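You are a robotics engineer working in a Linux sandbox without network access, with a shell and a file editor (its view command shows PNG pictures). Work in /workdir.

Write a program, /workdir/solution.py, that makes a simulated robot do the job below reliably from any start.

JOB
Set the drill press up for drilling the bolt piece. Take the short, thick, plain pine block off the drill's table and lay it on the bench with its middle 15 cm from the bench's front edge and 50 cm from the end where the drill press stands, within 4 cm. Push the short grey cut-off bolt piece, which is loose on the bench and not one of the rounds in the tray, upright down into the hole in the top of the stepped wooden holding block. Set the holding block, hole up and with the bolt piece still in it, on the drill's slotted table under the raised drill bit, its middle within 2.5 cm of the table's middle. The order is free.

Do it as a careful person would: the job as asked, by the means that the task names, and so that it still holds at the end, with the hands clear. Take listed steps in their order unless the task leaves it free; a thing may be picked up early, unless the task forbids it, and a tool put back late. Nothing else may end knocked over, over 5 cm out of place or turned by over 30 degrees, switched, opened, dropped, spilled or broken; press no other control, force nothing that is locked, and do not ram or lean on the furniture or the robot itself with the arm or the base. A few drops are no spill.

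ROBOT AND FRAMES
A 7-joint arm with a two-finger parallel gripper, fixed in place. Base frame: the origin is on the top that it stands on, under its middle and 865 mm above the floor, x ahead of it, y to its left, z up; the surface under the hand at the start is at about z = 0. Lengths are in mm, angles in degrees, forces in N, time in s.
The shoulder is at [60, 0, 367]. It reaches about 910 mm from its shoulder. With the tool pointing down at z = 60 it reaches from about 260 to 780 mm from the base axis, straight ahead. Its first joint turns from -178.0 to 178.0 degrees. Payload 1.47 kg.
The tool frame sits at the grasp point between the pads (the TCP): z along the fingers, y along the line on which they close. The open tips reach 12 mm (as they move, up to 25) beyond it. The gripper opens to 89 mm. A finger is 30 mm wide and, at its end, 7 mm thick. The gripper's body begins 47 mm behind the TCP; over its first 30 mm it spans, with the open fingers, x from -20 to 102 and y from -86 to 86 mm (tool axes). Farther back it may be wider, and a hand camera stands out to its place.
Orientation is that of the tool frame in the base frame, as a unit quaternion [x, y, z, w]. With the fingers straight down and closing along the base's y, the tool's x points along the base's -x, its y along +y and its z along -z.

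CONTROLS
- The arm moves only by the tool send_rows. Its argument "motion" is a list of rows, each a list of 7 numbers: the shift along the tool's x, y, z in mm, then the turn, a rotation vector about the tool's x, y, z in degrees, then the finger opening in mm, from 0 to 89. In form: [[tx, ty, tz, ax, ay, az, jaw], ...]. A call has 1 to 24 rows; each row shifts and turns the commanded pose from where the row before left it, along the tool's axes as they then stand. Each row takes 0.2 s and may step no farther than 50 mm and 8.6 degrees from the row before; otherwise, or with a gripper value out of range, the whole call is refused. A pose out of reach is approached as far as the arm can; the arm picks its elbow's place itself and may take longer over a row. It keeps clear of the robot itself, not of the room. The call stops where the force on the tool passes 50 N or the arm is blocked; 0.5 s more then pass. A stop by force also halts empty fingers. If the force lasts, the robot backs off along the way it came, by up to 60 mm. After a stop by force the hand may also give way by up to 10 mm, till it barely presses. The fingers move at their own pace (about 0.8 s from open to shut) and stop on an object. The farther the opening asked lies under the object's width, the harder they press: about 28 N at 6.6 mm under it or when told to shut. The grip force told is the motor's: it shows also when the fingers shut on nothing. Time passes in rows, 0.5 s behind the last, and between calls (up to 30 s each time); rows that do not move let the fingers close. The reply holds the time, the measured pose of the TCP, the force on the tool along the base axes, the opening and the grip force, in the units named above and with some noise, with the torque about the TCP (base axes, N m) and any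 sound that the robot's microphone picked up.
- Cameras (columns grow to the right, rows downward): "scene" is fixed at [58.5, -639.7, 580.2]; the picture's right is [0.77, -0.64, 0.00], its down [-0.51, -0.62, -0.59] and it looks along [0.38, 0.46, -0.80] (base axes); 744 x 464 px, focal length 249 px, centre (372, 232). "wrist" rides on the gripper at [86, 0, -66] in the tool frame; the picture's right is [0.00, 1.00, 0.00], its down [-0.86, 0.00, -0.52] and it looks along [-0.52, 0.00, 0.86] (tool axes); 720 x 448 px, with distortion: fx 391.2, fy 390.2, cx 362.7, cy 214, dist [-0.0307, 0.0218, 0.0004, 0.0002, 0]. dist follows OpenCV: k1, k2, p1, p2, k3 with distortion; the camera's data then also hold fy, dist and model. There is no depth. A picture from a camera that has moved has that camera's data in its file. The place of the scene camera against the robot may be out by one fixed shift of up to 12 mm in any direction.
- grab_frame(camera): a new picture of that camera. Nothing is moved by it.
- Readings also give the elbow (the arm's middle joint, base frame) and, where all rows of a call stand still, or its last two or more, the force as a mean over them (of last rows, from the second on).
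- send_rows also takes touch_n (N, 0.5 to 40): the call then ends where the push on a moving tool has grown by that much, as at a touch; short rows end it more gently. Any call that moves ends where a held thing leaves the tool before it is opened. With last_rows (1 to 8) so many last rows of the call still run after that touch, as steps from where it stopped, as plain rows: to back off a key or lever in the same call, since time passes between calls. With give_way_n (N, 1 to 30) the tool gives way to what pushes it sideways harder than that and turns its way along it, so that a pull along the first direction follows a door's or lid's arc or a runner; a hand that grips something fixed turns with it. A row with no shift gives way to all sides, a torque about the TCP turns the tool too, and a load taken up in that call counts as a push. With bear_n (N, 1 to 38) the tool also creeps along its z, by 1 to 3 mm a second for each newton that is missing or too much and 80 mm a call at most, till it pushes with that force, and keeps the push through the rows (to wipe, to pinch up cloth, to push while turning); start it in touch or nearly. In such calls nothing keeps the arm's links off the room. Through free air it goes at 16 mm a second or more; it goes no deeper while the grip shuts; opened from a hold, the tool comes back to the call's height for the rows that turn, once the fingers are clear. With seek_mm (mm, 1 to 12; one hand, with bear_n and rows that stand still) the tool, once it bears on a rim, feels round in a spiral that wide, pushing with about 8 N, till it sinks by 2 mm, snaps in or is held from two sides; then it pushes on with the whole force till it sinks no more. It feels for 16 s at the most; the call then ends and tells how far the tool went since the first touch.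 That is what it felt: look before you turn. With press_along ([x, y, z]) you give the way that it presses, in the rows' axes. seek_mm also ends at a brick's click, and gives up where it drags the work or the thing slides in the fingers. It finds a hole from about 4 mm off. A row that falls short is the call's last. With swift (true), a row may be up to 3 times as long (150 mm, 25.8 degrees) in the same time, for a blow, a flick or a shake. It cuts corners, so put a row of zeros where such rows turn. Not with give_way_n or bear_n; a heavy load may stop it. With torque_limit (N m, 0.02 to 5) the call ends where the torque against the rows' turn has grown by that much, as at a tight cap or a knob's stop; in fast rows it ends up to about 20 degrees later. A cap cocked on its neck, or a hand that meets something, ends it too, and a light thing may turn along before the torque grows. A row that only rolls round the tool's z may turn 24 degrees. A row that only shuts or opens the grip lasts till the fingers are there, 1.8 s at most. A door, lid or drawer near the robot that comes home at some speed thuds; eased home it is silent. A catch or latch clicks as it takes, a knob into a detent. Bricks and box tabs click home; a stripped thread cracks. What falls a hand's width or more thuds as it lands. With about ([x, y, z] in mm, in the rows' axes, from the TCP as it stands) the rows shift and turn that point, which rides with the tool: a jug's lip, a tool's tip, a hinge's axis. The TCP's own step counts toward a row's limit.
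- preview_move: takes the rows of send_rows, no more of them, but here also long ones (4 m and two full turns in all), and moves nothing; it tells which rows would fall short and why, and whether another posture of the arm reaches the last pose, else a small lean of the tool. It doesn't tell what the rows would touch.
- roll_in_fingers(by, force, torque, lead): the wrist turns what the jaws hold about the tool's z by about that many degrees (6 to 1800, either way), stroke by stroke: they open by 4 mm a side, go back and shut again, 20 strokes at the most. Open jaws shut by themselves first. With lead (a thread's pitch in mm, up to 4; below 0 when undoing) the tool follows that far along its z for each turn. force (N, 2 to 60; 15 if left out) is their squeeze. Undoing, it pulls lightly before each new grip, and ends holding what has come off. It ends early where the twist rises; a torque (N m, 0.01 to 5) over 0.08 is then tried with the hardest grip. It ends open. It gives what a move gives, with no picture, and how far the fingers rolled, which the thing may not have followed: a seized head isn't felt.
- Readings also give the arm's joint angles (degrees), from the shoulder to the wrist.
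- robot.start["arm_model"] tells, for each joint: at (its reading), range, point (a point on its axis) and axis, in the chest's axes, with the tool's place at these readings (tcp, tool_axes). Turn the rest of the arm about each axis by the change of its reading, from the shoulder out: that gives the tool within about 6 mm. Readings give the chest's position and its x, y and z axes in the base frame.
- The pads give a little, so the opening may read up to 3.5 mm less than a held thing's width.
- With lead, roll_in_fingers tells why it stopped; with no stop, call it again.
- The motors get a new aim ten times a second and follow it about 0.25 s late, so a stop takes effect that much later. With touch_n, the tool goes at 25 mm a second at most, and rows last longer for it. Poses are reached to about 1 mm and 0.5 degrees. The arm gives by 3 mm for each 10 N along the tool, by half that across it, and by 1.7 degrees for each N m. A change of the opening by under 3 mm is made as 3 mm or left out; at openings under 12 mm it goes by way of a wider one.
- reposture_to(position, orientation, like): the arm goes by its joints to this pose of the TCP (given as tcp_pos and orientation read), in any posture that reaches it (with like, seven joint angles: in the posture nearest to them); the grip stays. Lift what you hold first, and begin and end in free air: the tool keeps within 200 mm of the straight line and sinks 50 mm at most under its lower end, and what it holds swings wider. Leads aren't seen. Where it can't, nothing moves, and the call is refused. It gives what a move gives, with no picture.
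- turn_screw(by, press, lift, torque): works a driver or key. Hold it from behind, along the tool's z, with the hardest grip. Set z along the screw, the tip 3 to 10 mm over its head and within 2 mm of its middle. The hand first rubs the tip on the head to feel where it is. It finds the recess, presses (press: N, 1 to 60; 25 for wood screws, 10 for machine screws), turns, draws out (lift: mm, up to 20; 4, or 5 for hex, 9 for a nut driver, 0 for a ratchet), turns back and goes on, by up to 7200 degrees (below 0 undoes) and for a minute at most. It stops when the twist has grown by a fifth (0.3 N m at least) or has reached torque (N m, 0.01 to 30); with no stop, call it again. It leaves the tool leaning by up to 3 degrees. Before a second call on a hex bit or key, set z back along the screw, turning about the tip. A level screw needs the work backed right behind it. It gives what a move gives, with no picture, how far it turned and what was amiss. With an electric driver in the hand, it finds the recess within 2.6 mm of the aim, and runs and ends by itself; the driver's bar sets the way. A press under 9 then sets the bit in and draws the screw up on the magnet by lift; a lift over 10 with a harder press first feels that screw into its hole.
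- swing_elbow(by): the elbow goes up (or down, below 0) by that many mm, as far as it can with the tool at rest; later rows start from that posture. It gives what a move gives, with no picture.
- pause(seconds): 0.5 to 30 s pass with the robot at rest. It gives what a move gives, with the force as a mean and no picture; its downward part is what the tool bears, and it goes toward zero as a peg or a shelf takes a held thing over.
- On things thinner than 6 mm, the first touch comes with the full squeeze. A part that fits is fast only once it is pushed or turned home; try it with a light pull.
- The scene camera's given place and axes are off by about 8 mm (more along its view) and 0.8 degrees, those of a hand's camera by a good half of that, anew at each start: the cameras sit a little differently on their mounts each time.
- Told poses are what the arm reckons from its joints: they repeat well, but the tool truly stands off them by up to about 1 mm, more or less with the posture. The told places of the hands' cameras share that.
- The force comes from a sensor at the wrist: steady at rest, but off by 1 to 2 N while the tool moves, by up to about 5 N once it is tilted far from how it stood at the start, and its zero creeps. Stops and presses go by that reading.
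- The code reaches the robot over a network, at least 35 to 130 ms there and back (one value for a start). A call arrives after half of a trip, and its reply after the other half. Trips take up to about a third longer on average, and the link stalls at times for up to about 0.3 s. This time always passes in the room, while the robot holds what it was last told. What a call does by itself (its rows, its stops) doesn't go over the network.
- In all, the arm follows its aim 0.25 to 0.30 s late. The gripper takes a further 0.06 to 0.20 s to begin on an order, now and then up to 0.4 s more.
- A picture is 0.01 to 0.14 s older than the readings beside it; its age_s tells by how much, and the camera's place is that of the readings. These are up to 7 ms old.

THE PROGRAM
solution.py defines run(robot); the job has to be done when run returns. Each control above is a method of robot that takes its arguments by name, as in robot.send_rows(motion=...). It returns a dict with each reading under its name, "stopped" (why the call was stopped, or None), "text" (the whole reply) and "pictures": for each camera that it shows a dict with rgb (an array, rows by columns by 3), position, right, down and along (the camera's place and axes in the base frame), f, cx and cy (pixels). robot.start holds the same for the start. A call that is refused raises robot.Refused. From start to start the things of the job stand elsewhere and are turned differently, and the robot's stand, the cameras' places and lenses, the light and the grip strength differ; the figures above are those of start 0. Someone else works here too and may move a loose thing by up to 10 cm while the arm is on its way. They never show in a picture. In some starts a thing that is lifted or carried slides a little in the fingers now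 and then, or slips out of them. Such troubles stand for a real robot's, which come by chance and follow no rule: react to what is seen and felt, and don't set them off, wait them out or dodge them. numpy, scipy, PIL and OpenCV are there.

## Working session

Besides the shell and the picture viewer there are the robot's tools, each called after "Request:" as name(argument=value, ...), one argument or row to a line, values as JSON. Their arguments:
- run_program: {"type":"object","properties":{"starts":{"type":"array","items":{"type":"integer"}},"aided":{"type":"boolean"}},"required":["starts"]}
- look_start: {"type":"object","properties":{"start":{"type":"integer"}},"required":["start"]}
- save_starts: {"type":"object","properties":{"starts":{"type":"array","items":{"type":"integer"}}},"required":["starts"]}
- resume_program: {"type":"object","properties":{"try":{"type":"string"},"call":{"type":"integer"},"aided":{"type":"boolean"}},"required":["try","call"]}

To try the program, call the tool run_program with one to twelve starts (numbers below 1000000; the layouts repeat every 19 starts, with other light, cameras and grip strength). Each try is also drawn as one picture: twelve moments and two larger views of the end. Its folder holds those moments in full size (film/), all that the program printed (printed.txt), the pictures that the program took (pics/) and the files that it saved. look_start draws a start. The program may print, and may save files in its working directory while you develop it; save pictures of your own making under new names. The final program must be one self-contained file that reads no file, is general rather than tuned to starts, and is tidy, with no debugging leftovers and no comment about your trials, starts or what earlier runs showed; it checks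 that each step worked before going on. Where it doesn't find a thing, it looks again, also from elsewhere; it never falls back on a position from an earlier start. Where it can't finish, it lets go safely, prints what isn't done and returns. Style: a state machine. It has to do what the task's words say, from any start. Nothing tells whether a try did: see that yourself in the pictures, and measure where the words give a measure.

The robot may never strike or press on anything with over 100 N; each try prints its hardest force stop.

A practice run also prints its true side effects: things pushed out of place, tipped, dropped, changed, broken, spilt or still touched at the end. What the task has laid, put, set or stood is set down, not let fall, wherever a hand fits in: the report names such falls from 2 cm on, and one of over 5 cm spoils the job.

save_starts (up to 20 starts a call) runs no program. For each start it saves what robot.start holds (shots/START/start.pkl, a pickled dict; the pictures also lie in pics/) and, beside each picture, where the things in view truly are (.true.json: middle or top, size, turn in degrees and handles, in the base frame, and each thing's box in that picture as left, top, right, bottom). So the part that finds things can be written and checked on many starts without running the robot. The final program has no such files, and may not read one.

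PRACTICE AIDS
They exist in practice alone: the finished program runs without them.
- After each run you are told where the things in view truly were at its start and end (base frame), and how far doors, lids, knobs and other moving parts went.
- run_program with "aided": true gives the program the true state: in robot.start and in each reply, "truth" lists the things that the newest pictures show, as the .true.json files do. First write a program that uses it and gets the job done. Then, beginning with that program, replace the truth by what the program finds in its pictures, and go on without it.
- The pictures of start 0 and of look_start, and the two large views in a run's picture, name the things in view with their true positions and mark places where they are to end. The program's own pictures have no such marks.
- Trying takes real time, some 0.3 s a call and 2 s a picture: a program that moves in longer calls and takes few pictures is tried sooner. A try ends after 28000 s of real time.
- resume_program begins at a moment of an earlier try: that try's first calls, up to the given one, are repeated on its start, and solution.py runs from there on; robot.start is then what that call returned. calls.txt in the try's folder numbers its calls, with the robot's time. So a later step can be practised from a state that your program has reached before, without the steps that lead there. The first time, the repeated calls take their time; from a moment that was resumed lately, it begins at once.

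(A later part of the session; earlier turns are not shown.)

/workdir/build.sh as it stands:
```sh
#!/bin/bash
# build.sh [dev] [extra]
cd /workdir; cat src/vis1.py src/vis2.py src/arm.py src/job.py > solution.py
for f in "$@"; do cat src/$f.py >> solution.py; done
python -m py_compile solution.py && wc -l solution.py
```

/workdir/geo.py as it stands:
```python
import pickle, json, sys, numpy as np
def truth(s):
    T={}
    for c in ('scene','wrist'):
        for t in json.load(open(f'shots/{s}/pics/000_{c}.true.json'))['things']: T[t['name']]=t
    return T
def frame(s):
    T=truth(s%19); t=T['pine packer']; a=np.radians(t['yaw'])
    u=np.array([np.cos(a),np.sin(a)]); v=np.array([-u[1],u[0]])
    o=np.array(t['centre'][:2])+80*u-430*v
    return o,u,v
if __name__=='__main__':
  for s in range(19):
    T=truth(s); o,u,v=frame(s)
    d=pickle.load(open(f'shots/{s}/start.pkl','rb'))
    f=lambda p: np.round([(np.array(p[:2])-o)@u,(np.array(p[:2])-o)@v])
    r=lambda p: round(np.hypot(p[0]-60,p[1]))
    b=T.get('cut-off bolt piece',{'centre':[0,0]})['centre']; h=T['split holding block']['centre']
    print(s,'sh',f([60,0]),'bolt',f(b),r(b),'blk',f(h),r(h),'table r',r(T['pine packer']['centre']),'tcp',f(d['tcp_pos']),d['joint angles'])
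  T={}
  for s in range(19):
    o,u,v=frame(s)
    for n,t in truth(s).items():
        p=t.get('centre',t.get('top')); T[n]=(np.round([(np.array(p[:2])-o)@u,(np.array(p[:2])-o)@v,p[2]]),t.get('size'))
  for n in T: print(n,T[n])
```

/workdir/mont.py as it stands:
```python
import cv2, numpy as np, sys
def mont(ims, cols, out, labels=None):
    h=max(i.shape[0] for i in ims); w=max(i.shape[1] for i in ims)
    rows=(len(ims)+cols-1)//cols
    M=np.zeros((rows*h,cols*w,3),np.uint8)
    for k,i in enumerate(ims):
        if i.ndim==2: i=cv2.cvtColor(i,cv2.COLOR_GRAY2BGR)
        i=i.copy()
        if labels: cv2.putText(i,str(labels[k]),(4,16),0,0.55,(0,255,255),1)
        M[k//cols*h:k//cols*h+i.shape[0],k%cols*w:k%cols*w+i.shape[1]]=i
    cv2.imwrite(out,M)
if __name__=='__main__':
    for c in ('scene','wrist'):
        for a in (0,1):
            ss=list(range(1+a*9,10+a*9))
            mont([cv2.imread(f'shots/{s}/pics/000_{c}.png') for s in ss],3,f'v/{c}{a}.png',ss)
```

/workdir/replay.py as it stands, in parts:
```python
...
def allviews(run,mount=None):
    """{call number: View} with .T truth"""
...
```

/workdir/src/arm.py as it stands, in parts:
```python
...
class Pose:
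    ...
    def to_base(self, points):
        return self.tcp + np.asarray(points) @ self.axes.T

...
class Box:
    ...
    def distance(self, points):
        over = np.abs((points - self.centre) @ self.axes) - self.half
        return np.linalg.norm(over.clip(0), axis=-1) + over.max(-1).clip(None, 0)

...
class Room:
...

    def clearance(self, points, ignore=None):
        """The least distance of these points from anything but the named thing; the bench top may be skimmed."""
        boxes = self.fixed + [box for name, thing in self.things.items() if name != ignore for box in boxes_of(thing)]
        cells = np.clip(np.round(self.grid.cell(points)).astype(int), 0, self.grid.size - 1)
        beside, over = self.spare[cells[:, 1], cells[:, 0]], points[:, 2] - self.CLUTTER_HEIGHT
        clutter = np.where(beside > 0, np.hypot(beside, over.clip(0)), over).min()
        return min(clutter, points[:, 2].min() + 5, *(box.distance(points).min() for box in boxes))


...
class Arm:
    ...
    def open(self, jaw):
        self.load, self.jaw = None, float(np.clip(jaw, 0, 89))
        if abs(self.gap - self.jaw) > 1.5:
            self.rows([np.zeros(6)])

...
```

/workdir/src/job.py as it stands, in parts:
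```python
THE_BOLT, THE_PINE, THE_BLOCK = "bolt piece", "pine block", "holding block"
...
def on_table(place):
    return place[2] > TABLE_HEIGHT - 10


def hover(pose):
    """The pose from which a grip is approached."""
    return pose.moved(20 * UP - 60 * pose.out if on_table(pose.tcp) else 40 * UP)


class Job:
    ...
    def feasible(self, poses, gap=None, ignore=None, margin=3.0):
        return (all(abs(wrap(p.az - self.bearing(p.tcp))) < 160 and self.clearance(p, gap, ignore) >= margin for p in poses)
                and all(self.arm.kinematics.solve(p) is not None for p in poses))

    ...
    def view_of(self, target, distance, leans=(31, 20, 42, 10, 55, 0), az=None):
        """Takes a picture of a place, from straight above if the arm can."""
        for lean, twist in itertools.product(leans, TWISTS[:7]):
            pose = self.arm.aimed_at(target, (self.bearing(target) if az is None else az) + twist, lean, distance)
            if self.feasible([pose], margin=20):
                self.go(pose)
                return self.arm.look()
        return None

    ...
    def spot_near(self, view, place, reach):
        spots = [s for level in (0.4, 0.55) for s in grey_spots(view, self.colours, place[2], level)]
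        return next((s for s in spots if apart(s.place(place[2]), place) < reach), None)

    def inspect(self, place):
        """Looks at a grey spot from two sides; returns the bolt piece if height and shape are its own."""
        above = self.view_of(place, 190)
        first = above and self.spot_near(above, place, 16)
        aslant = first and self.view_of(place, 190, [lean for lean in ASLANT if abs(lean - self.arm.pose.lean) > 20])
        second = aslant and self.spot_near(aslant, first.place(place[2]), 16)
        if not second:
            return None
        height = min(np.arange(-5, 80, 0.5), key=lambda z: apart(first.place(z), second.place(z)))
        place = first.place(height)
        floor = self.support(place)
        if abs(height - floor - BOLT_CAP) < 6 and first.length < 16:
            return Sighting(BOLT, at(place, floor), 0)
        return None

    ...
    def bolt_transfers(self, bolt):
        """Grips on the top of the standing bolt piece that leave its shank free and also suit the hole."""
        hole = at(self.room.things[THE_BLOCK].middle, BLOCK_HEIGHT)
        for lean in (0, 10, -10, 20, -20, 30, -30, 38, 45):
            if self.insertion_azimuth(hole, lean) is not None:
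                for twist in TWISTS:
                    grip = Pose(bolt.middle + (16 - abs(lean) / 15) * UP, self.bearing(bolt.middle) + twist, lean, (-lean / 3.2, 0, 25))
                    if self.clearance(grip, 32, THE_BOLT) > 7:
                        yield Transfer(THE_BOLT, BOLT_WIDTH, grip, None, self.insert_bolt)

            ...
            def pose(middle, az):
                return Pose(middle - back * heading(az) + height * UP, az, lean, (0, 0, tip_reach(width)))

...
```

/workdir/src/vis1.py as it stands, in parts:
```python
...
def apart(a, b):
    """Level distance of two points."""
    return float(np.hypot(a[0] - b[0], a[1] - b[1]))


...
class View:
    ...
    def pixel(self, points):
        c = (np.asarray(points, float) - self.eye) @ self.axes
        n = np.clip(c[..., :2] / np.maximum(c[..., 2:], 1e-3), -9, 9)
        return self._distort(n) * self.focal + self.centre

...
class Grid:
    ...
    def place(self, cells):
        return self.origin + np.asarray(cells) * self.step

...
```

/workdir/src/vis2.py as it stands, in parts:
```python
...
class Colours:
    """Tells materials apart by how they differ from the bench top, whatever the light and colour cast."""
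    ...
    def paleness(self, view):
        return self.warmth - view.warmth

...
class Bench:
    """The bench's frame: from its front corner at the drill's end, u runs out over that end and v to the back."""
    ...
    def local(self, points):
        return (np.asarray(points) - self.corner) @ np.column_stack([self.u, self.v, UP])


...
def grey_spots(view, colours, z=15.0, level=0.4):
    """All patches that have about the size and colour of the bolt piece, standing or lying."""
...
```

```bash
cd /workdir && cat > t6.py <<'E'
from replay import *
import sys
run=sys.argv[1]; ns=[int(a) for a in sys.argv[2:]]
V=allviews(run); vs=list(V.values()); C=Colours(vs[:8])
from mont import mont
ims=[]
for n in ns:
    v=V[n]; b=np.array(v.T['cut-off bolt piece']['centre']); p=v.pixel(b).astype(int)
    for lv in (.4,.55):
        for s in grey_spots(v,C,b[2]+9,lv):
            if apart(s.place(b[2]+9),b)<20: print(n,lv,'err',s.place(b[2]+9)-b,'w %.1f l %.1f'%(s.width,s.length),s.alone,'view ang %.0f'%np.degrees(np.arctan2(apart(v.eye,b),v.eye[2]-b[2])))
    im=np.pad(v.picture['rgb'][...,::-1],((60,60),(60,60),(0,0)))[p[1]:p[1]+120,p[0]:p[0]+120]
    pa=np.pad(C.paleness(v),60)[p[1]:p[1]+120,p[0]:p[0]+120]
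    ims.append(np.vstack([cv2.resize((255*(im/255.)**.6).astype(np.uint8),None,fx=3,fy=3),cv2.applyColorMap(cv2.resize(np.uint8(np.clip(pa*255,0,255)),None,fx=3,fy=3),cv2.COLORMAP_JET)]))
mont(ims,min(len(ims),4),'v/l.png',ns)
E
python t6.py 008_start11 28 31 35 51; sed -n 180,193p runs/008_start11/trace.txt | cut -c1-150
```

```text
28 0.4 err [-0.3 -1.   9. ] w 6.7 l 7.2 True view ang 1
31 0.4 err [ 0.1 -1.   9. ] w 7.7 l 7.9 True view ang 1
31 0.55 err [-0.1 -0.9  9. ] w 6.7 l 7.0 True view ang 1
213 repo 0  t249 [-507.5  292.   119.3] az53 l40 F [-0.3  0.6 -0.7] g 88.8 0.1 [-113    0   54  163   52   48 -159] 
214 repo 0  t251 [-507.7  280.4  110.8] az51 l41 F [-0.4  0.3 -1.2] g 88.8 0.0 [-143   12   77  164   40   40 -152] 
215 repo 0  t252 [-509.3  256.    94.4] az47 l42 F [-0.2  0.5 -1.3] g 88.8 0.1 [-155   36   69  165   -3   30 -126] 
217 PIC  pin [-81.  431.6 151. ] y-45 t0 cut [-217.6  472.7   14. ] y-154 t0 spl [-268.8   44.7   23. ] y-45 t0
218 repo 0  t255 [-439.3  255.8   93.9] az47 l42 F [-0.1  0.4 -1.1] g 88.8 0.0 [-137   39   63  153    3   31 -123] 
219 reposture_to REFUSED it found no way there; nothing moved [282.3462966942402, -180.60906127108726, 98.20136789027524] [-130.4   13.8   77.3  163.7
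220 send 4  t257 [-453.1  271.3   97.7] az28 l30 F [ 0.1  0.2 -1.9] g 88.8 0.1 [-146   35   69  168  -26    8  -81] 
221 reposture_to REFUSED it found no way there; nothing moved [283.71156267656266, -160.30514624854453, 102.00273578055048] [ -92.2   -3.2   61.7  166
222 send 4  t260 [-466.6  286.6  102.6] az10 l19 F [ 0.2  0.3 -1. ] g 88.8 0.1 [-148   37   73  167  -89   16   -1] 
223 repo 0  t263 [-479.6  301.6  105.6] az-9 l7 F [ 0.   0.  -1.1] g 88.8 0.0 [-59  -6  38 173  42   8 -55] 
224 repo 0  t265 [-492.8  317.3  109.2] az-28 l-5 F [ 0.  -0.1 -0.6] g 88.8 0.1 [-28  -6   0 168   0  23   0] 
226 PIC  pin [-81.  431.6 151. ] y-45 t0 cut [-217.6  472.7   14. ] y-154 t0 spl [-268.8   44.7   23. ] y-45 t0
   note bolt piece [-512.9  313.     0. ] y0.0 s1.00 [10.  10.  26.6]
!! find_bolt: there is no room for a grip
```

View /workdir/v/l.png

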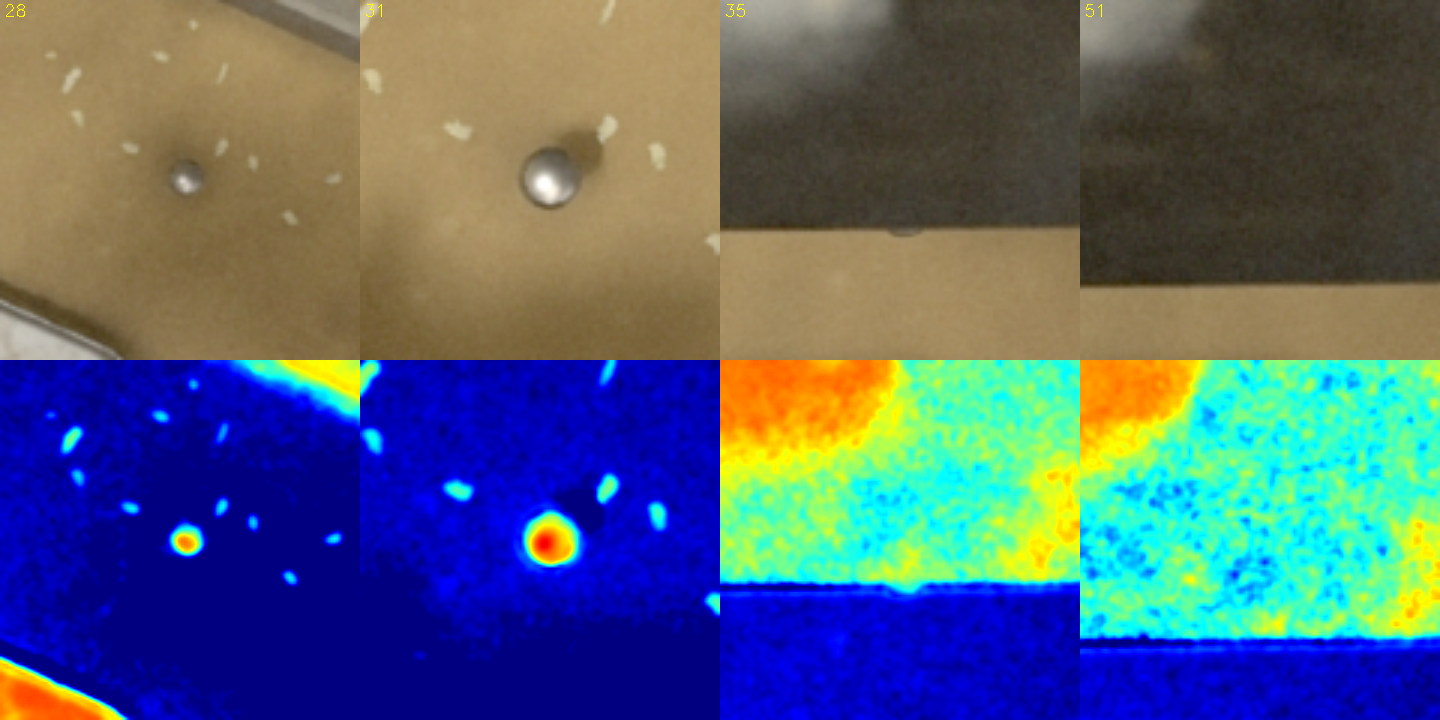

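```bash
cd /workdir && cat > t7.py <<'E'
from replay import *
from mont import mont
run='008_start11'
V=allviews(run); vs=list(V.values()); C=Colours(vs[:8]); B=Bench(np.array([408.5,-693.3,0]),-45.25)
ims=[];ns=[n for n in V if 200<n<=226][-4:]
for n in ns:
    v=V[n]; im=(255*(v.picture['rgb'][...,::-1]/255.)**.7).astype(np.uint8).copy()
    for s in grey_spots(v,C):
        p=s.pixels.mean(0).astype(int); cv2.circle(im,tuple(p),14,(0,255,0) if s.alone else (0,0,255),1); print(n,B.local(s.place(15)),'%.1f %.1f'%(s.width,s.length),s.alone)
    ims.append(im)
mont(ims,2,'v/l.png',ns)
E
python t7.py
```

```text
204 [-676.5  473.4   15. ] 5.6 30.4 False
204 [-512.1  314.4   15. ] 10.1 12.8 False
204 [-732.4  392.    15. ] 5.7 30.5 False
209 [-512.9  311.6   15. ] 9.3 14.0 True
217 [-512.8  313.8   15. ] 11.7 13.4 False
226 [-515.4  311.3   15. ] 10.7 16.0 False
```

View /workdir/v/l.png

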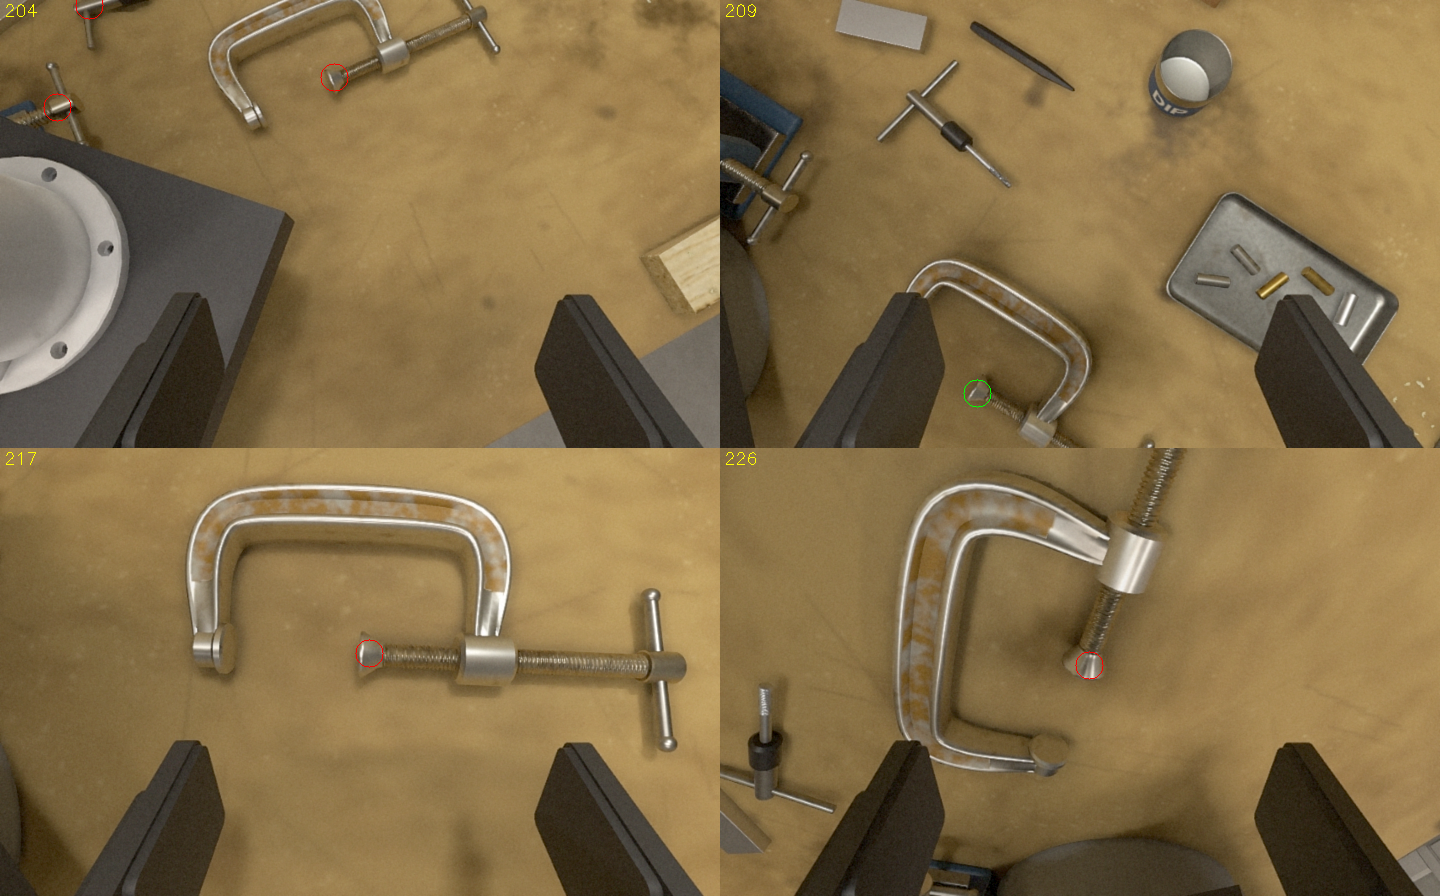

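```bash
cd /workdir && python - <<'E'
import re
p='src/arm.py'; s=open(p).read()
s=s.replace('''    def clearance(self, points, ignore=None):
        """The least''','''    def shows(self, eye, target):
        """Whether the drill press leaves the line of sight to a place on the bench free."""
        line = np.linspace(eye, target, 30)[:20]
        return min(box.distance(line).min() for box in self.fixed) > 12

    def clearance(self, points, ignore=None):
        """The least''')
open(p,'w').write(s)
p='src/job.py'; s=open(p).read()
s=s.replace('''            if self.feasible([pose], margin=20):
''','''            if (on_table(target) or self.room.shows(pose.to_base(self.arm.eye), target)) and self.feasible([pose], margin=20):
''')
s=s.replace('''        first = above and self.spot_near(above, place, 16)
        aslant = first and''','''        first = above and self.spot_near(above, place, 16)
        aslant = first and first.length < min(11, 1.35 * first.width) and''')
s=s.replace(" < 6 and first.length < 16:"," < 6:")
s=s.replace('''                    if self.clearance(grip, 32, THE_BOLT) > 7:
''','''                    if self.clearance(grip, 32, THE_BOLT) > 7 and self.room.shows(hover(grip).to_base(self.arm.eye), bolt.middle):
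''')
open(p,'w').write(s)
E
./build.sh dev && timeout 500 python sim.py 2>&1 | tail -25
```

```text
1270 solution.py
0  OK calls 89 picks 3 tilt 1 crept 56 2.1s []
1  OK calls 95 picks 3 tilt 1 crept 56 2.5s []
2  OK calls 91 picks 3 tilt 3 crept 56 2.1s []
3  OK calls 92 picks 3 tilt 1 crept 56 2.1s []
4  OK calls 95 picks 3 tilt 2 crept 56 2.2s []
5  OK calls 89 picks 3 tilt 1 crept 56 2.0s []
6  OK calls 91 picks 3 tilt 3 crept 56 2.1s []
7  OK calls 86 picks 3 tilt 1 crept 56 2.0s []
8  OK calls 94 picks 3 tilt 2 crept 56 2.2s []
9  OK calls 90 picks 3 tilt 2 crept 56 2.7s []
10  OK calls 89 picks 3 tilt 1 crept 56 2.0s []
11  OK calls 113 picks 3 tilt 1 crept 56 2.4s []
12  OK calls 92 picks 3 tilt 1 crept 56 2.2s []
13  OK calls 89 picks 3 tilt 1 crept 56 2.1s []
14  OK calls 87 picks 3 tilt 1 crept 56 2.0s []
15  OK calls 83 picks 3 tilt 1 crept 56 2.1s []
16  OK calls 83 picks 3 tilt 1 crept 56 1.9s []
17  OK calls 88 picks 3 tilt 1 crept 56 2.1s []
18  OK calls 95 picks 3 tilt 2 crept 56 2.0s []
```

Request:
run_program(
  starts=[11,18,15,2],
  aided=true,
)

```text
start 11: the program ran to its end; ended at 516 s after 437 calls; force stops 0; side effects: none; picture: runs/009_start11/film.png
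truly, at the start (base frame, mm): pine packer middle [658.0, -332.0, 151.0], turned -45.0 degrees; cut-off bolt piece middle [591.0, -206.0, 14.0], turned -154.0 degrees; holding block bore top [255.0, -475.0, 23.0], turned -45.0 degrees; split holding block middle [251.0, -471.0, 23.0], turned -45.0 degrees; top of the drill table top [672.0, -318.0, 135.0], turned -45.0 degrees
truly, at the end (base frame, mm): pine packer middle [658.0, -332.0, 151.0], turned -45.0 degrees; cut-off bolt piece middle [591.0, -206.0, 14.0], turned -154.0 degrees; holding block bore top [255.0, -475.0, 23.0], turned -45.0 degrees; split holding block middle [251.0, -471.0, 23.0], turned -45.0 degrees; top of the drill table top [672.0, -318.0, 135.0], turned -45.0 degrees; aluminium round middle [537.0, -137.0, 9.0], turned 57.0 degrees; aluminium round middle [575.0, -109.0, 9.0], turned 145.0 degrees; brass round middle [557.0, -81.0, 9.0], turned 37.0 degrees; drill table middle [688.0, -298.0, 126.0], turned to 0.0 degrees (shut 0.0, open 60.0); stock tray middle [523.0, -85.0, 8.0], turned -45.0 degrees; brass round middle [519.0, -77.0, 9.0], turned 115.0 degrees; table collar middle [764.0, -225.0, 108.0], slid to -0.0 (shut 0.0, open 130.0); steel round middle [502.0, -51.0, 9.0], turned 30.0 degrees; steel round middle [472.0, -62.0, 9.0], turned 70.0 degrees; 9.5 mm drill bit middle [681.0, -324.0, 260.0], turned -45.0 degrees; table lock lever middle [814.0, -220.0, 82.0], turned to 90.0 degrees (shut 0.0, open 90.0)
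truly, parts that move: clamp screw turns from -6120 (shut) to 10440 (open) degrees: -0 at the start, -0 to -0 on the way, -0 at the end; drill table turns from 0 (shut) to 60 (open) degrees: 0 at the start, 0 to 0 on the way, 0 at the end; chuck collar turns from 0 (shut) to 360 (open) degrees: -0 at the start, -0 to -0 on the way, -0 at the end; chuck sleeve turns from -290 (shut) to 700 (open) degrees: 0 at the start, 0 to 0 on the way, 0 at the end; work lamp button slides from 0 (shut) to 3 (open) mm: -0 at the start, -0 to -0 on the way, -0 at the end; table collar slides from 0 (shut) to 130 (open) mm: -0 at the start, -0 to -0 on the way, -0 at the end; clamp pad slides from -34 (shut) to 58 (open) mm: 0 at the start, 0 to 0 on the way, 0 at the end; right bench drawer slides from 0 (shut) to 340 (open) mm: 0 at the start, 0 to 0 on the way, 0 at the end
pick_up: the bolt piece is no longer where it was
pick_up: the bolt piece is no longer where it was
pick_up: the bolt piece is no longer where it was
pick_up: the bolt piece is no longer where it was
pick_up: the bolt piece is no longer where it was
pick_up: the bolt piece is no longer where it was
pick_up: the bolt piece is no longer where it was
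pick_up: the bolt piece is no longer where it was
pick_up: the bolt piece is no longer where it was
pick_up: the bolt piece is no longer where it was
pick_up: the bolt piece is no longer where it was
pick_up: the bolt piece is no longer where it was
Not done: the bolt piece is not in the holding block's hole; the pine block does not lie at its place on the bench; the holding block does not stand on the middle of the drill's table

start 18: the program ran to its end; ended at 196 s after 166 calls; force stops 0; side effects: none; picture: runs/009_start18/film.png
truly, at the start (base frame, mm): pine packer middle [658.0, -332.0, 151.0], turned -45.0 degrees; cut-off bolt piece middle [404.0, -341.0, 14.0], turned 165.0 degrees; holding block bore top [287.0, -405.0, 23.0], turned -45.0 degrees; split holding block middle [283.0, -401.0, 23.0], turned -45.0 degrees; quill lock lever middle [610.0, -313.0, 407.0], turned to 90.0 degrees (shut 0.0, open 90.0); clamp screw middle [337.0, -174.0, 13.0], turned to -0.0 degrees (shut -6120.0, open 10440.0); start button middle [626.0, -359.0, 424.0], slid to -0.0 (shut 0.0, open 4.0); speed dial middle [636.0, -377.0, 454.0], turned to -0.0 degrees (shut 0.0, open 220.0); clamp pad middle [270.0, -107.0, 12.0], slid to 0.0 (shut -34.0, open 58.0); stop button middle [655.0, -384.0, 424.0], slid to -0.0 (shut 0.0, open 4.0); chuck collar middle [681.0, -324.0, 350.0], turned to -0.0 degrees (shut 0.0, open 360.0); chuck sleeve middle [681.0, -324.0, 326.0], turned to 0.0 degrees (shut -290.0, open 700.0); rusty screw clamp middle [288.0, -73.0, 12.0], turned -45.0 degrees; quill middle [681.0, -324.0, 427.0], slid to -36.0 (shut -36.0, open 14.0); 9.5 mm drill bit middle [681.0, -324.0, 260.0], turned -45.0 degrees
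truly, at the end (base frame, mm): pine packer middle [713.0, -310.0, 151.0], turned -41.0 degrees; cut-off bolt piece middle [287.0, -402.0, 36.0], turned 154.0 degrees; holding block bore top [287.0, -402.0, 23.0], turned -45.0 degrees; split holding block middle [284.0, -398.0, 23.0], turned -45.0 degrees; top of the drill table top [672.0, -318.0, 135.0], turned -45.0 degrees; second chuck jaw middle [679.0, -317.0, 311.0], slid to 0.0 (shut -2.0, open 4.0); 9.5 mm drill bit middle [681.0, -324.0, 260.0], turned -45.0 degrees; third chuck jaw middle [675.0, -329.0, 311.0], slid to 0.0 (shut -2.0, open 4.0); chuck sleeve middle [681.0, -324.0, 326.0], turned to 0.0 degrees (shut -290.0, open 700.0); quill lock lever middle [610.0, -313.0, 407.0], turned to 90.0 degrees (shut 0.0, open 90.0); chuck collar middle [681.0, -324.0, 350.0], turned to -0.0 degrees (shut 0.0, open 360.0); start button middle [626.0, -359.0, 424.0], slid to -0.0 (shut 0.0, open 4.0); drill table middle [688.0, -298.0, 126.0], turned to -0.0 degrees (shut 0.0, open 60.0); quill middle [681.0, -324.0, 427.0], slid to -36.0 (shut -36.0, open 14.0); stop button middle [655.0, -384.0, 424.0], slid to -0.0 (shut 0.0, open 4.0); speed dial middle [636.0, -377.0, 454.0], turned to -0.0 degrees (shut 0.0, open 220.0)
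truly, parts that move: quill lock lever turns from 0 (shut) to 90 (open) degrees: 90 at the start, 90 to 90 on the way, 90 at the end; clamp screw turns from -6120 (shut) to 10440 (open) degrees: -0 at the start, -0 to -0 on the way, -0 at the end; start button slides from 0 (shut) to 4 (open) mm: -0 at the start, -0 to -0 on the way, -0 at the end; speed dial turns from 0 (shut) to 220 (open) degrees: -0 at the start, -0 to -0 on the way, -0 at the end; clamp pad slides from -34 (shut) to 58 (open) mm: 0 at the start, 0 to 0 on the way, 0 at the end; stop button slides from 0 (shut) to 4 (open) mm: -0 at the start, -0 to -0 on the way, -0 at the end; chuck collar turns from 0 (shut) to 360 (open) degrees: -0 at the start, -0 to -0 on the way, -0 at the end; chuck sleeve turns from -290 (shut) to 700 (open) degrees: 0 at the start, 0 to 0 on the way, 0 at the end
pick_up: the pine block has moved
pick_up: the pine block has moved
pick_up: the pine block has moved
pick_up: the pine block has moved
pick_up: the pine block has moved
pick_up: the pine block has moved
pick_up: the pine block has moved
pick_up: the pine block has moved
pick_up: the pine block has moved
pick_up: the pine block has moved
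pick_up: the pine block has moved
Not done: the pine block does not lie at its place on the bench; the holding block does not stand on the middle of the drill's table

start 15: the program ran to its end; ended at 218 s after 156 calls; force stops 0; side effects: none; picture: runs/009_start15/film.png
truly, at the start (base frame, mm): pine packer middle [900.0, 230.0, 151.0], turned 0.0 degrees; cut-off bolt piece middle [633.0, 11.0, 14.0], turned -37.0 degrees; holding block bore top [790.0, -65.0, 23.0], turned 0.0 degrees; split holding block middle [785.0, -64.0, 23.0], turned 0.0 degrees; top of the drill table top [900.0, 250.0, 135.0], turned 0.0 degrees; 12 mm drill bit middle [436.0, 510.0, 84.0], turned 120.0 degrees; work lamp button middle [430.0, 680.0, 285.0], slid to -0.0 (shut 0.0, open 3.0); 10 mm drill bit middle [402.0, 510.0, 75.0], turned 40.0 degrees; 8 mm drill bit middle [334.0, 510.0, 67.0], turned -40.0 degrees; 7 mm drill bit middle [300.0, 510.0, 63.0], turned -80.0 degrees; dip pot middle [470.0, 410.0, 25.0], turned 0.0 degrees; centre punch middle [350.0, 360.0, 4.0], turned 90.0 degrees; thread tap middle [345.0, 275.0, 9.0], turned 80.0 degrees; drill bit stand middle [300.0, 510.0, 17.0], turned 0.0 degrees; aluminium flat bar middle [240.0, 320.0, 5.0], turned 20.0 degrees; vice screw middle [231.0, 170.0, 43.0], turned to -0.0 degrees (shut -4200.0, open 3540.0)
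truly, at the end (base frame, mm): pine packer middle [482.0, -54.0, 16.0], turned 90.0 degrees; holding block bore top [904.0, 245.0, 158.0], turned 2.0 degrees; split holding block middle [898.0, 245.0, 158.0], turned 2.0 degrees; top of the drill table top [900.0, 250.0, 135.0], turned 0.0 degrees; clamp pad middle [466.0, 115.0, 12.0], slid to 0.0 (shut -34.0, open 58.0); clamp screw middle [561.0, 115.0, 13.0], turned to 0.0 degrees (shut -6120.0, open 10440.0); rusty screw clamp middle [455.0, 152.0, 12.0], turned 0.0 degrees; vice screw middle [231.0, 170.0, 43.0], turned to -0.0 degrees (shut -4200.0, open 3540.0); right bench drawer middle [630.0, 1.0, -122.0], slid to 0.0 (shut 0.0, open 340.0); thread tap middle [345.0, 275.0, 9.0], turned 80.0 degrees; drill vice middle [153.0, 170.0, 28.0], turned 0.0 degrees; steel round middle [577.0, 290.0, 9.0], turned 115.0 degrees
truly, parts that move: work lamp button slides from 0 (shut) to 3 (open) mm: -0 at the start, -0 to -0 on the way, -0 at the end; vice screw turns from -4200 (shut) to 3540 (open) degrees: -0 at the start, -0 to -0 on the way, -0 at the end; quill lock lever turns from 0 (shut) to 90 (open) degrees: 90 at the start, 90 to 90 on the way, 90 at the end; clamp screw turns from -6120 (shut) to 10440 (open) degrees: -0 at the start, -0 to -0 on the way, 0 at the end; start button slides from 0 (shut) to 4 (open) mm: -0 at the start, -0 to -0 on the way, -0 at the end; clamp pad slides from -34 (shut) to 58 (open) mm: 0 at the start, 0 to 0 on the way, 0 at the end; chuck collar turns from 0 (shut) to 360 (open) degrees: -0 at the start, -0 to -0 on the way, -0 at the end; chuck sleeve turns from -290 (shut) to 700 (open) degrees: 0 at the start, 0 to 0 on the way, 0 at the end
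set_on_table: the holding block slipped out of the fingers
The drill press is set up.

start 2: the program ran to its end; ended at 214 s after 146 calls; force stops 0; side effects: none; picture: runs/009_start2/film.png
truly, at the start (base frame, mm): pine packer middle [799.0, -403.0, 151.0], turned -45.0 degrees; workbench top [219.0, 205.0, 0.0], turned -45.0 degrees; cut-off bolt piece middle [373.0, -279.0, 14.0], turned -169.0 degrees; holding block bore top [454.0, -597.0, 23.0], turned -45.0 degrees; split holding block middle [451.0, -592.0, 23.0], turned -45.0 degrees; top of the drill table top [813.0, -389.0, 135.0], turned -45.0 degrees; quill lock lever middle [751.0, -384.0, 407.0], turned to 90.0 degrees (shut 0.0, open 90.0); clamp pad middle [411.0, -178.0, 12.0], slid to 0.0 (shut -34.0, open 58.0); rusty screw clamp middle [429.0, -143.0, 12.0], turned -45.0 degrees; clamp screw middle [478.0, -244.0, 13.0], turned to -0.0 degrees (shut -6120.0, open 10440.0)
truly, at the end (base frame, mm): pine packer middle [304.0, -305.0, 16.0], turned 45.0 degrees; workbench top [219.0, 205.0, 0.0], turned -45.0 degrees; holding block bore top [812.0, -394.0, 158.0], turned -43.0 degrees; split holding block middle [809.0, -390.0, 158.0], turned -43.0 degrees; top of the drill table top [813.0, -389.0, 135.0], turned -45.0 degrees; clamp pad middle [411.0, -178.0, 12.0], slid to 0.0 (shut -34.0, open 58.0); clamp screw middle [478.0, -244.0, 13.0], turned to -0.0 degrees (shut -6120.0, open 10440.0); rusty screw clamp middle [429.0, -143.0, 12.0], turned -45.0 degrees; vice screw middle [283.0, 28.0, 43.0], turned to -0.0 degrees (shut -4200.0, open 3540.0); thread tap middle [438.0, 22.0, 9.0], turned 35.0 degrees; vice jaw middle [219.0, 92.0, 32.0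], slid to -0.0 (shut -35.0, open 30.0); steel round middle [613.0, -133.0, 9.0], turned 70.0 degrees; drill vice middle [228.0, 83.0, 28.0], turned -45.0 degrees
truly, parts that move: quill lock lever turns from 0 (shut) to 90 (open) degrees: 90 at the start, 90 to 90 on the way, 90 at the end; clamp pad slides from -34 (shut) to 58 (open) mm: 0 at the start, 0 to 0 on the way, 0 at the end; clamp screw turns from -6120 (shut) to 10440 (open) degrees: -0 at the start, -0 to -0 on the way, -0 at the end; vice screw turns from -4200 (shut) to 3540 (open) degrees: -0 at the start, -0 to -0 on the way, -0 at the end; work lamp button slides from 0 (shut) to 3 (open) mm: -0 at the start, -0 to -0 on the way, -0 at the end; chuck sleeve turns from -290 (shut) to 700 (open) degrees: 0 at the start, 0 to 0 on the way, 0 at the end; drill table turns from 0 (shut) to 60 (open) degrees: 0 at the start, 0 to 0 on the way, -0 at the end; right bench drawer slides from 0 (shut) to 340 (open) mm: 0 at the start, 0 to 0 on the way, 0 at the end
The drill press is set up.
```

```bash
cd /workdir; cut -c1-150 runs/009_start11/trace.txt | sed -n '28,46p'; echo; grep -n "find_pine" runs/009_start18/trace.txt | head -2; awk '/== find_pine/{c++} c>=1&&c<=3' runs/009_start18/trace.txt | cut -c1-130 | grep -v repo
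```

```text
34 PIC  pin [-81.  431.6 151. ] y-45 t0 cut [-217.6  472.7   14. ] y-154 t0 spl [-268.8   44.7   23. ] y-45 t0
   note bolt piece [-216.7  472.1    0. ] y0.0 s1.00 [10.  10.  26.6]
== pick_up
35 send 1  t45 [-284.6  441.2   77.6] az-21 l57 F [ 1.5  0.5 -1.4] g 31.7 0.1 [-21  53   0 142   0 -73   0] 
36 repo 0  t46 [-283.8  443.3   77.1] az-12 l53 F [ 1.2  0.5 -1.4] g 31.7 0.1 [-36  50   8 143 -12 -64 -11] 
37 repo 0  t47 [-283.1  445.6   78.1] az-3 l49 F [ 1.   0.5 -1.5] g 31.7 0.0 [-52  47  18 143 -22 -50 -21] 
38 repo 0  t49 [-280.5  448.6   77.8] az16 l40 F [ 0.6  0.2 -1. ] g 31.7 0.1 [-77  49  38 138 -33 -18 -37] 
39 repo 0  t50 [-278.4  452.8   78.8] az35 l32 F [ 0.1  0.4 -0.9] g 31.7 0.0 [-83  50  48 130 -24   8 -59] 
40 repo 0  t51 [-276.5  456.9   79.3] az54 l23 F [ 0.3  0.3 -0.6] g 31.7 0.1 [-74  46  46 122 -18  24 -75] 
41 repo 0  t52 [-274.3  460.7   79.7] az72 l15 F [-0.2 -0.1 -0.3] g 31.7 0.2 [-58  40  34 116 -12  33 -92] 
42 repo 0  t53 [-272.   464.9   79.4] az91 l7 F [-0.2 -0.5 -0.6] g 31.7 0.1 [ -41   36   20  114   -9   35 -108] 
43 repo 0  t54 [-270.1  469.1   79.9] az110 l-2 F [ 0.   0.1 -0.4] g 31.7 0.1 [ -23   33    4  117   -7   29 -123] 
44 repo 0  t56 [-267.7  472.3   80.1] az129 l-10 F [ 0.4 -0.2 -0.7] g 31.7 0.0 [  -8   32   -9  124   -3   17 -142] 
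45 repo 0  t57 [-218.1  472.1   80. ] az129 l-10 F [ 0.5 -0.4 -0.4] g 31.7 0.0 [ -13   37   -8  113   -2   22 -145] 
47 PIC  pin [-81.  431.6 151. ] y-45 t0 cut [-217.6  472.7   14. ] y-154 t0 spl [-268.8   44.7   23. ] y-45 t0
   note bolt piece [-219.2  470.4    0. ] y0.0 s1.00 [10.  10.  26.6]
48 send 1  t59 [-220.   471.    81.3] az129 l-10 F [ 0.4 -0.2 -0.5] g 31.7 0.1 [ -13   37   -8  114   -2   21 -145] 
49 send 9 {'touch_n': 8} t61 [-220.4  470.1   39.7] az129 l-10 F [ 0.5 -0.3 -0.7] g 31.7 0.0 [ -13   43   -7  112   -3   18 -144] 
51 PIC  pin [-81.  431.6 151. ] y-45 t0 cut [-217.6  472.7   14. ] y-154 t0 spl [-268.8   44.7   23. ] y-45 t0

63:== find_pine
77:== find_pine
== find_pine
68 PIC  pin [-78.  428.6 151. ] y-45 t0 cut [-289.5  115.8   36. ] y154 t0 spl [-294.4  116.5   23. ] y-45 t0
   note pine block [-78.5 428.6 135. ] y-45.4 s0.98 [75. 45. 32.]
== pick_up
69 send 1  t90 [-198.7  425.6  276.3] az-35 l62 F [-0.2 -0.1  0.4] g 66.4 0.1 [ -5  19 -14 144  20 -44  -2] 
73 PIC  pin [-54.9 483.1 151. ] y-41 t0 cut [-289.5  115.8   36. ] y154 t0 spl [-294.4  116.5   23. ] y-45 t0
   note pine block [-54.3 483.5 135. ] y-40.6 s0.99 [75. 45. 32.]
!! pick_up: the pine block has moved
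== recover
74 send 6 {'touch_n': 12} t96 [-209.4  428.3  214.7] az-45 l57 F [-0.3 -0.2  0.1] g 66.4 0.0 [ 29  36 -44 142  24 -35  21] 
== find_pine
78 PIC  pin [-54.9 483.1 151. ] y-41 t0 cut [-289.5  115.8   36. ] y154 t0 spl [-294.4  116.5   23. ] y-45 t0
   note pine block [-80.7 473.3 135. ] y-41.0 s1.00 [45. 32. 75.]
== pick_up
79 send 1  t101 [-198.6  424.9  275.7] az-35 l62 F [-0.2 -0.1  0.1] g 53.6 0.1 [ -4  19 -14 144  20 -44  -2] 
83 PIC  pin [-54.9 483.1 151. ] y-41 t0 cut [-289.5  115.8   36. ] y154 t0 spl [-294.4  116.5   23. ] y-45 t0
   note pine block [-93.7 477.8 135. ] y-41.4 s0.85 [45. 32. 75.]
!! pick_up: the pine block has moved
== recover
84 send 6 {'touch_n': 12} t107 [-212.8  463.8  215.4] az-41 l57 F [-0.5 -0.1  0.2] g 53.6 0.1 [ 30  35 -42 140  23 -35  20] 
== find_pine
88 PIC  pin [-54.9 483.1 151. ] y-41 t0 cut [-289.5  115.8   36. ] y154 t0 spl [-294.4  116.5   23. ] y-45 t0
   note pine block [-80.7 473.3 135. ] y-40.6 s1.00 [45. 32. 75.]
== pick_up
92 PIC  pin [-54.9 483.1 151. ] y-41 t0 cut [-289.5  115.8   36. ] y154 t0 spl [-294.4  116.5   23. ] y-45 t0
   note pine block [-93.7 477.8 135. ] y-42.0 s0.85 [45. 32. 75.]
!! pick_up: the pine block has moved
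== recover
93 send 6 {'touch_n': 12} t117 [-212.9  461.9  215.2] az-41 l57 F [-0.2 -0.4  0.2] g 53.6 0.1 [ 27  34 -39 140  25 -36  16] 
```

```bash
cd /workdir && python t6.py 009_start11 34 47 51; cp v/l.png v/a.png;  python t6.py 008_start5 33 37 41; python - <<'E'
import cv2,numpy as np
a=cv2.imread('v/a.png');b=cv2.imread('v/l.png');cv2.imwrite('v/l.png',cv2.resize(np.hstack([a,b]),None,fx=.7,fy=.7,interpolation=cv2.INTER_AREA))
E
```

```text
34 0.4 err [-0.2 -1.   9. ] w 7.3 l 10.5 True view ang 25
34 0.55 err [-0.4 -1.1  9. ] w 5.8 l 9.3 True view ang 25
47 0.4 err [-2.7 -0.5  9. ] w 5.3 l 10.2 False view ang 39
33 0.4 err [-1.6 -0.2  9. ] w 6.4 l 9.8 True view ang 26
37 0.4 err [-2.1 -0.2  9. ] w 6.3 l 10.5 True view ang 33
37 0.55 err [-3.1  0.2  9. ] w 5.1 l 6.5 False view ang 33
41 0.4 err [-2.3  0.2  9. ] w 7.1 l 11.2 True view ang 43
```

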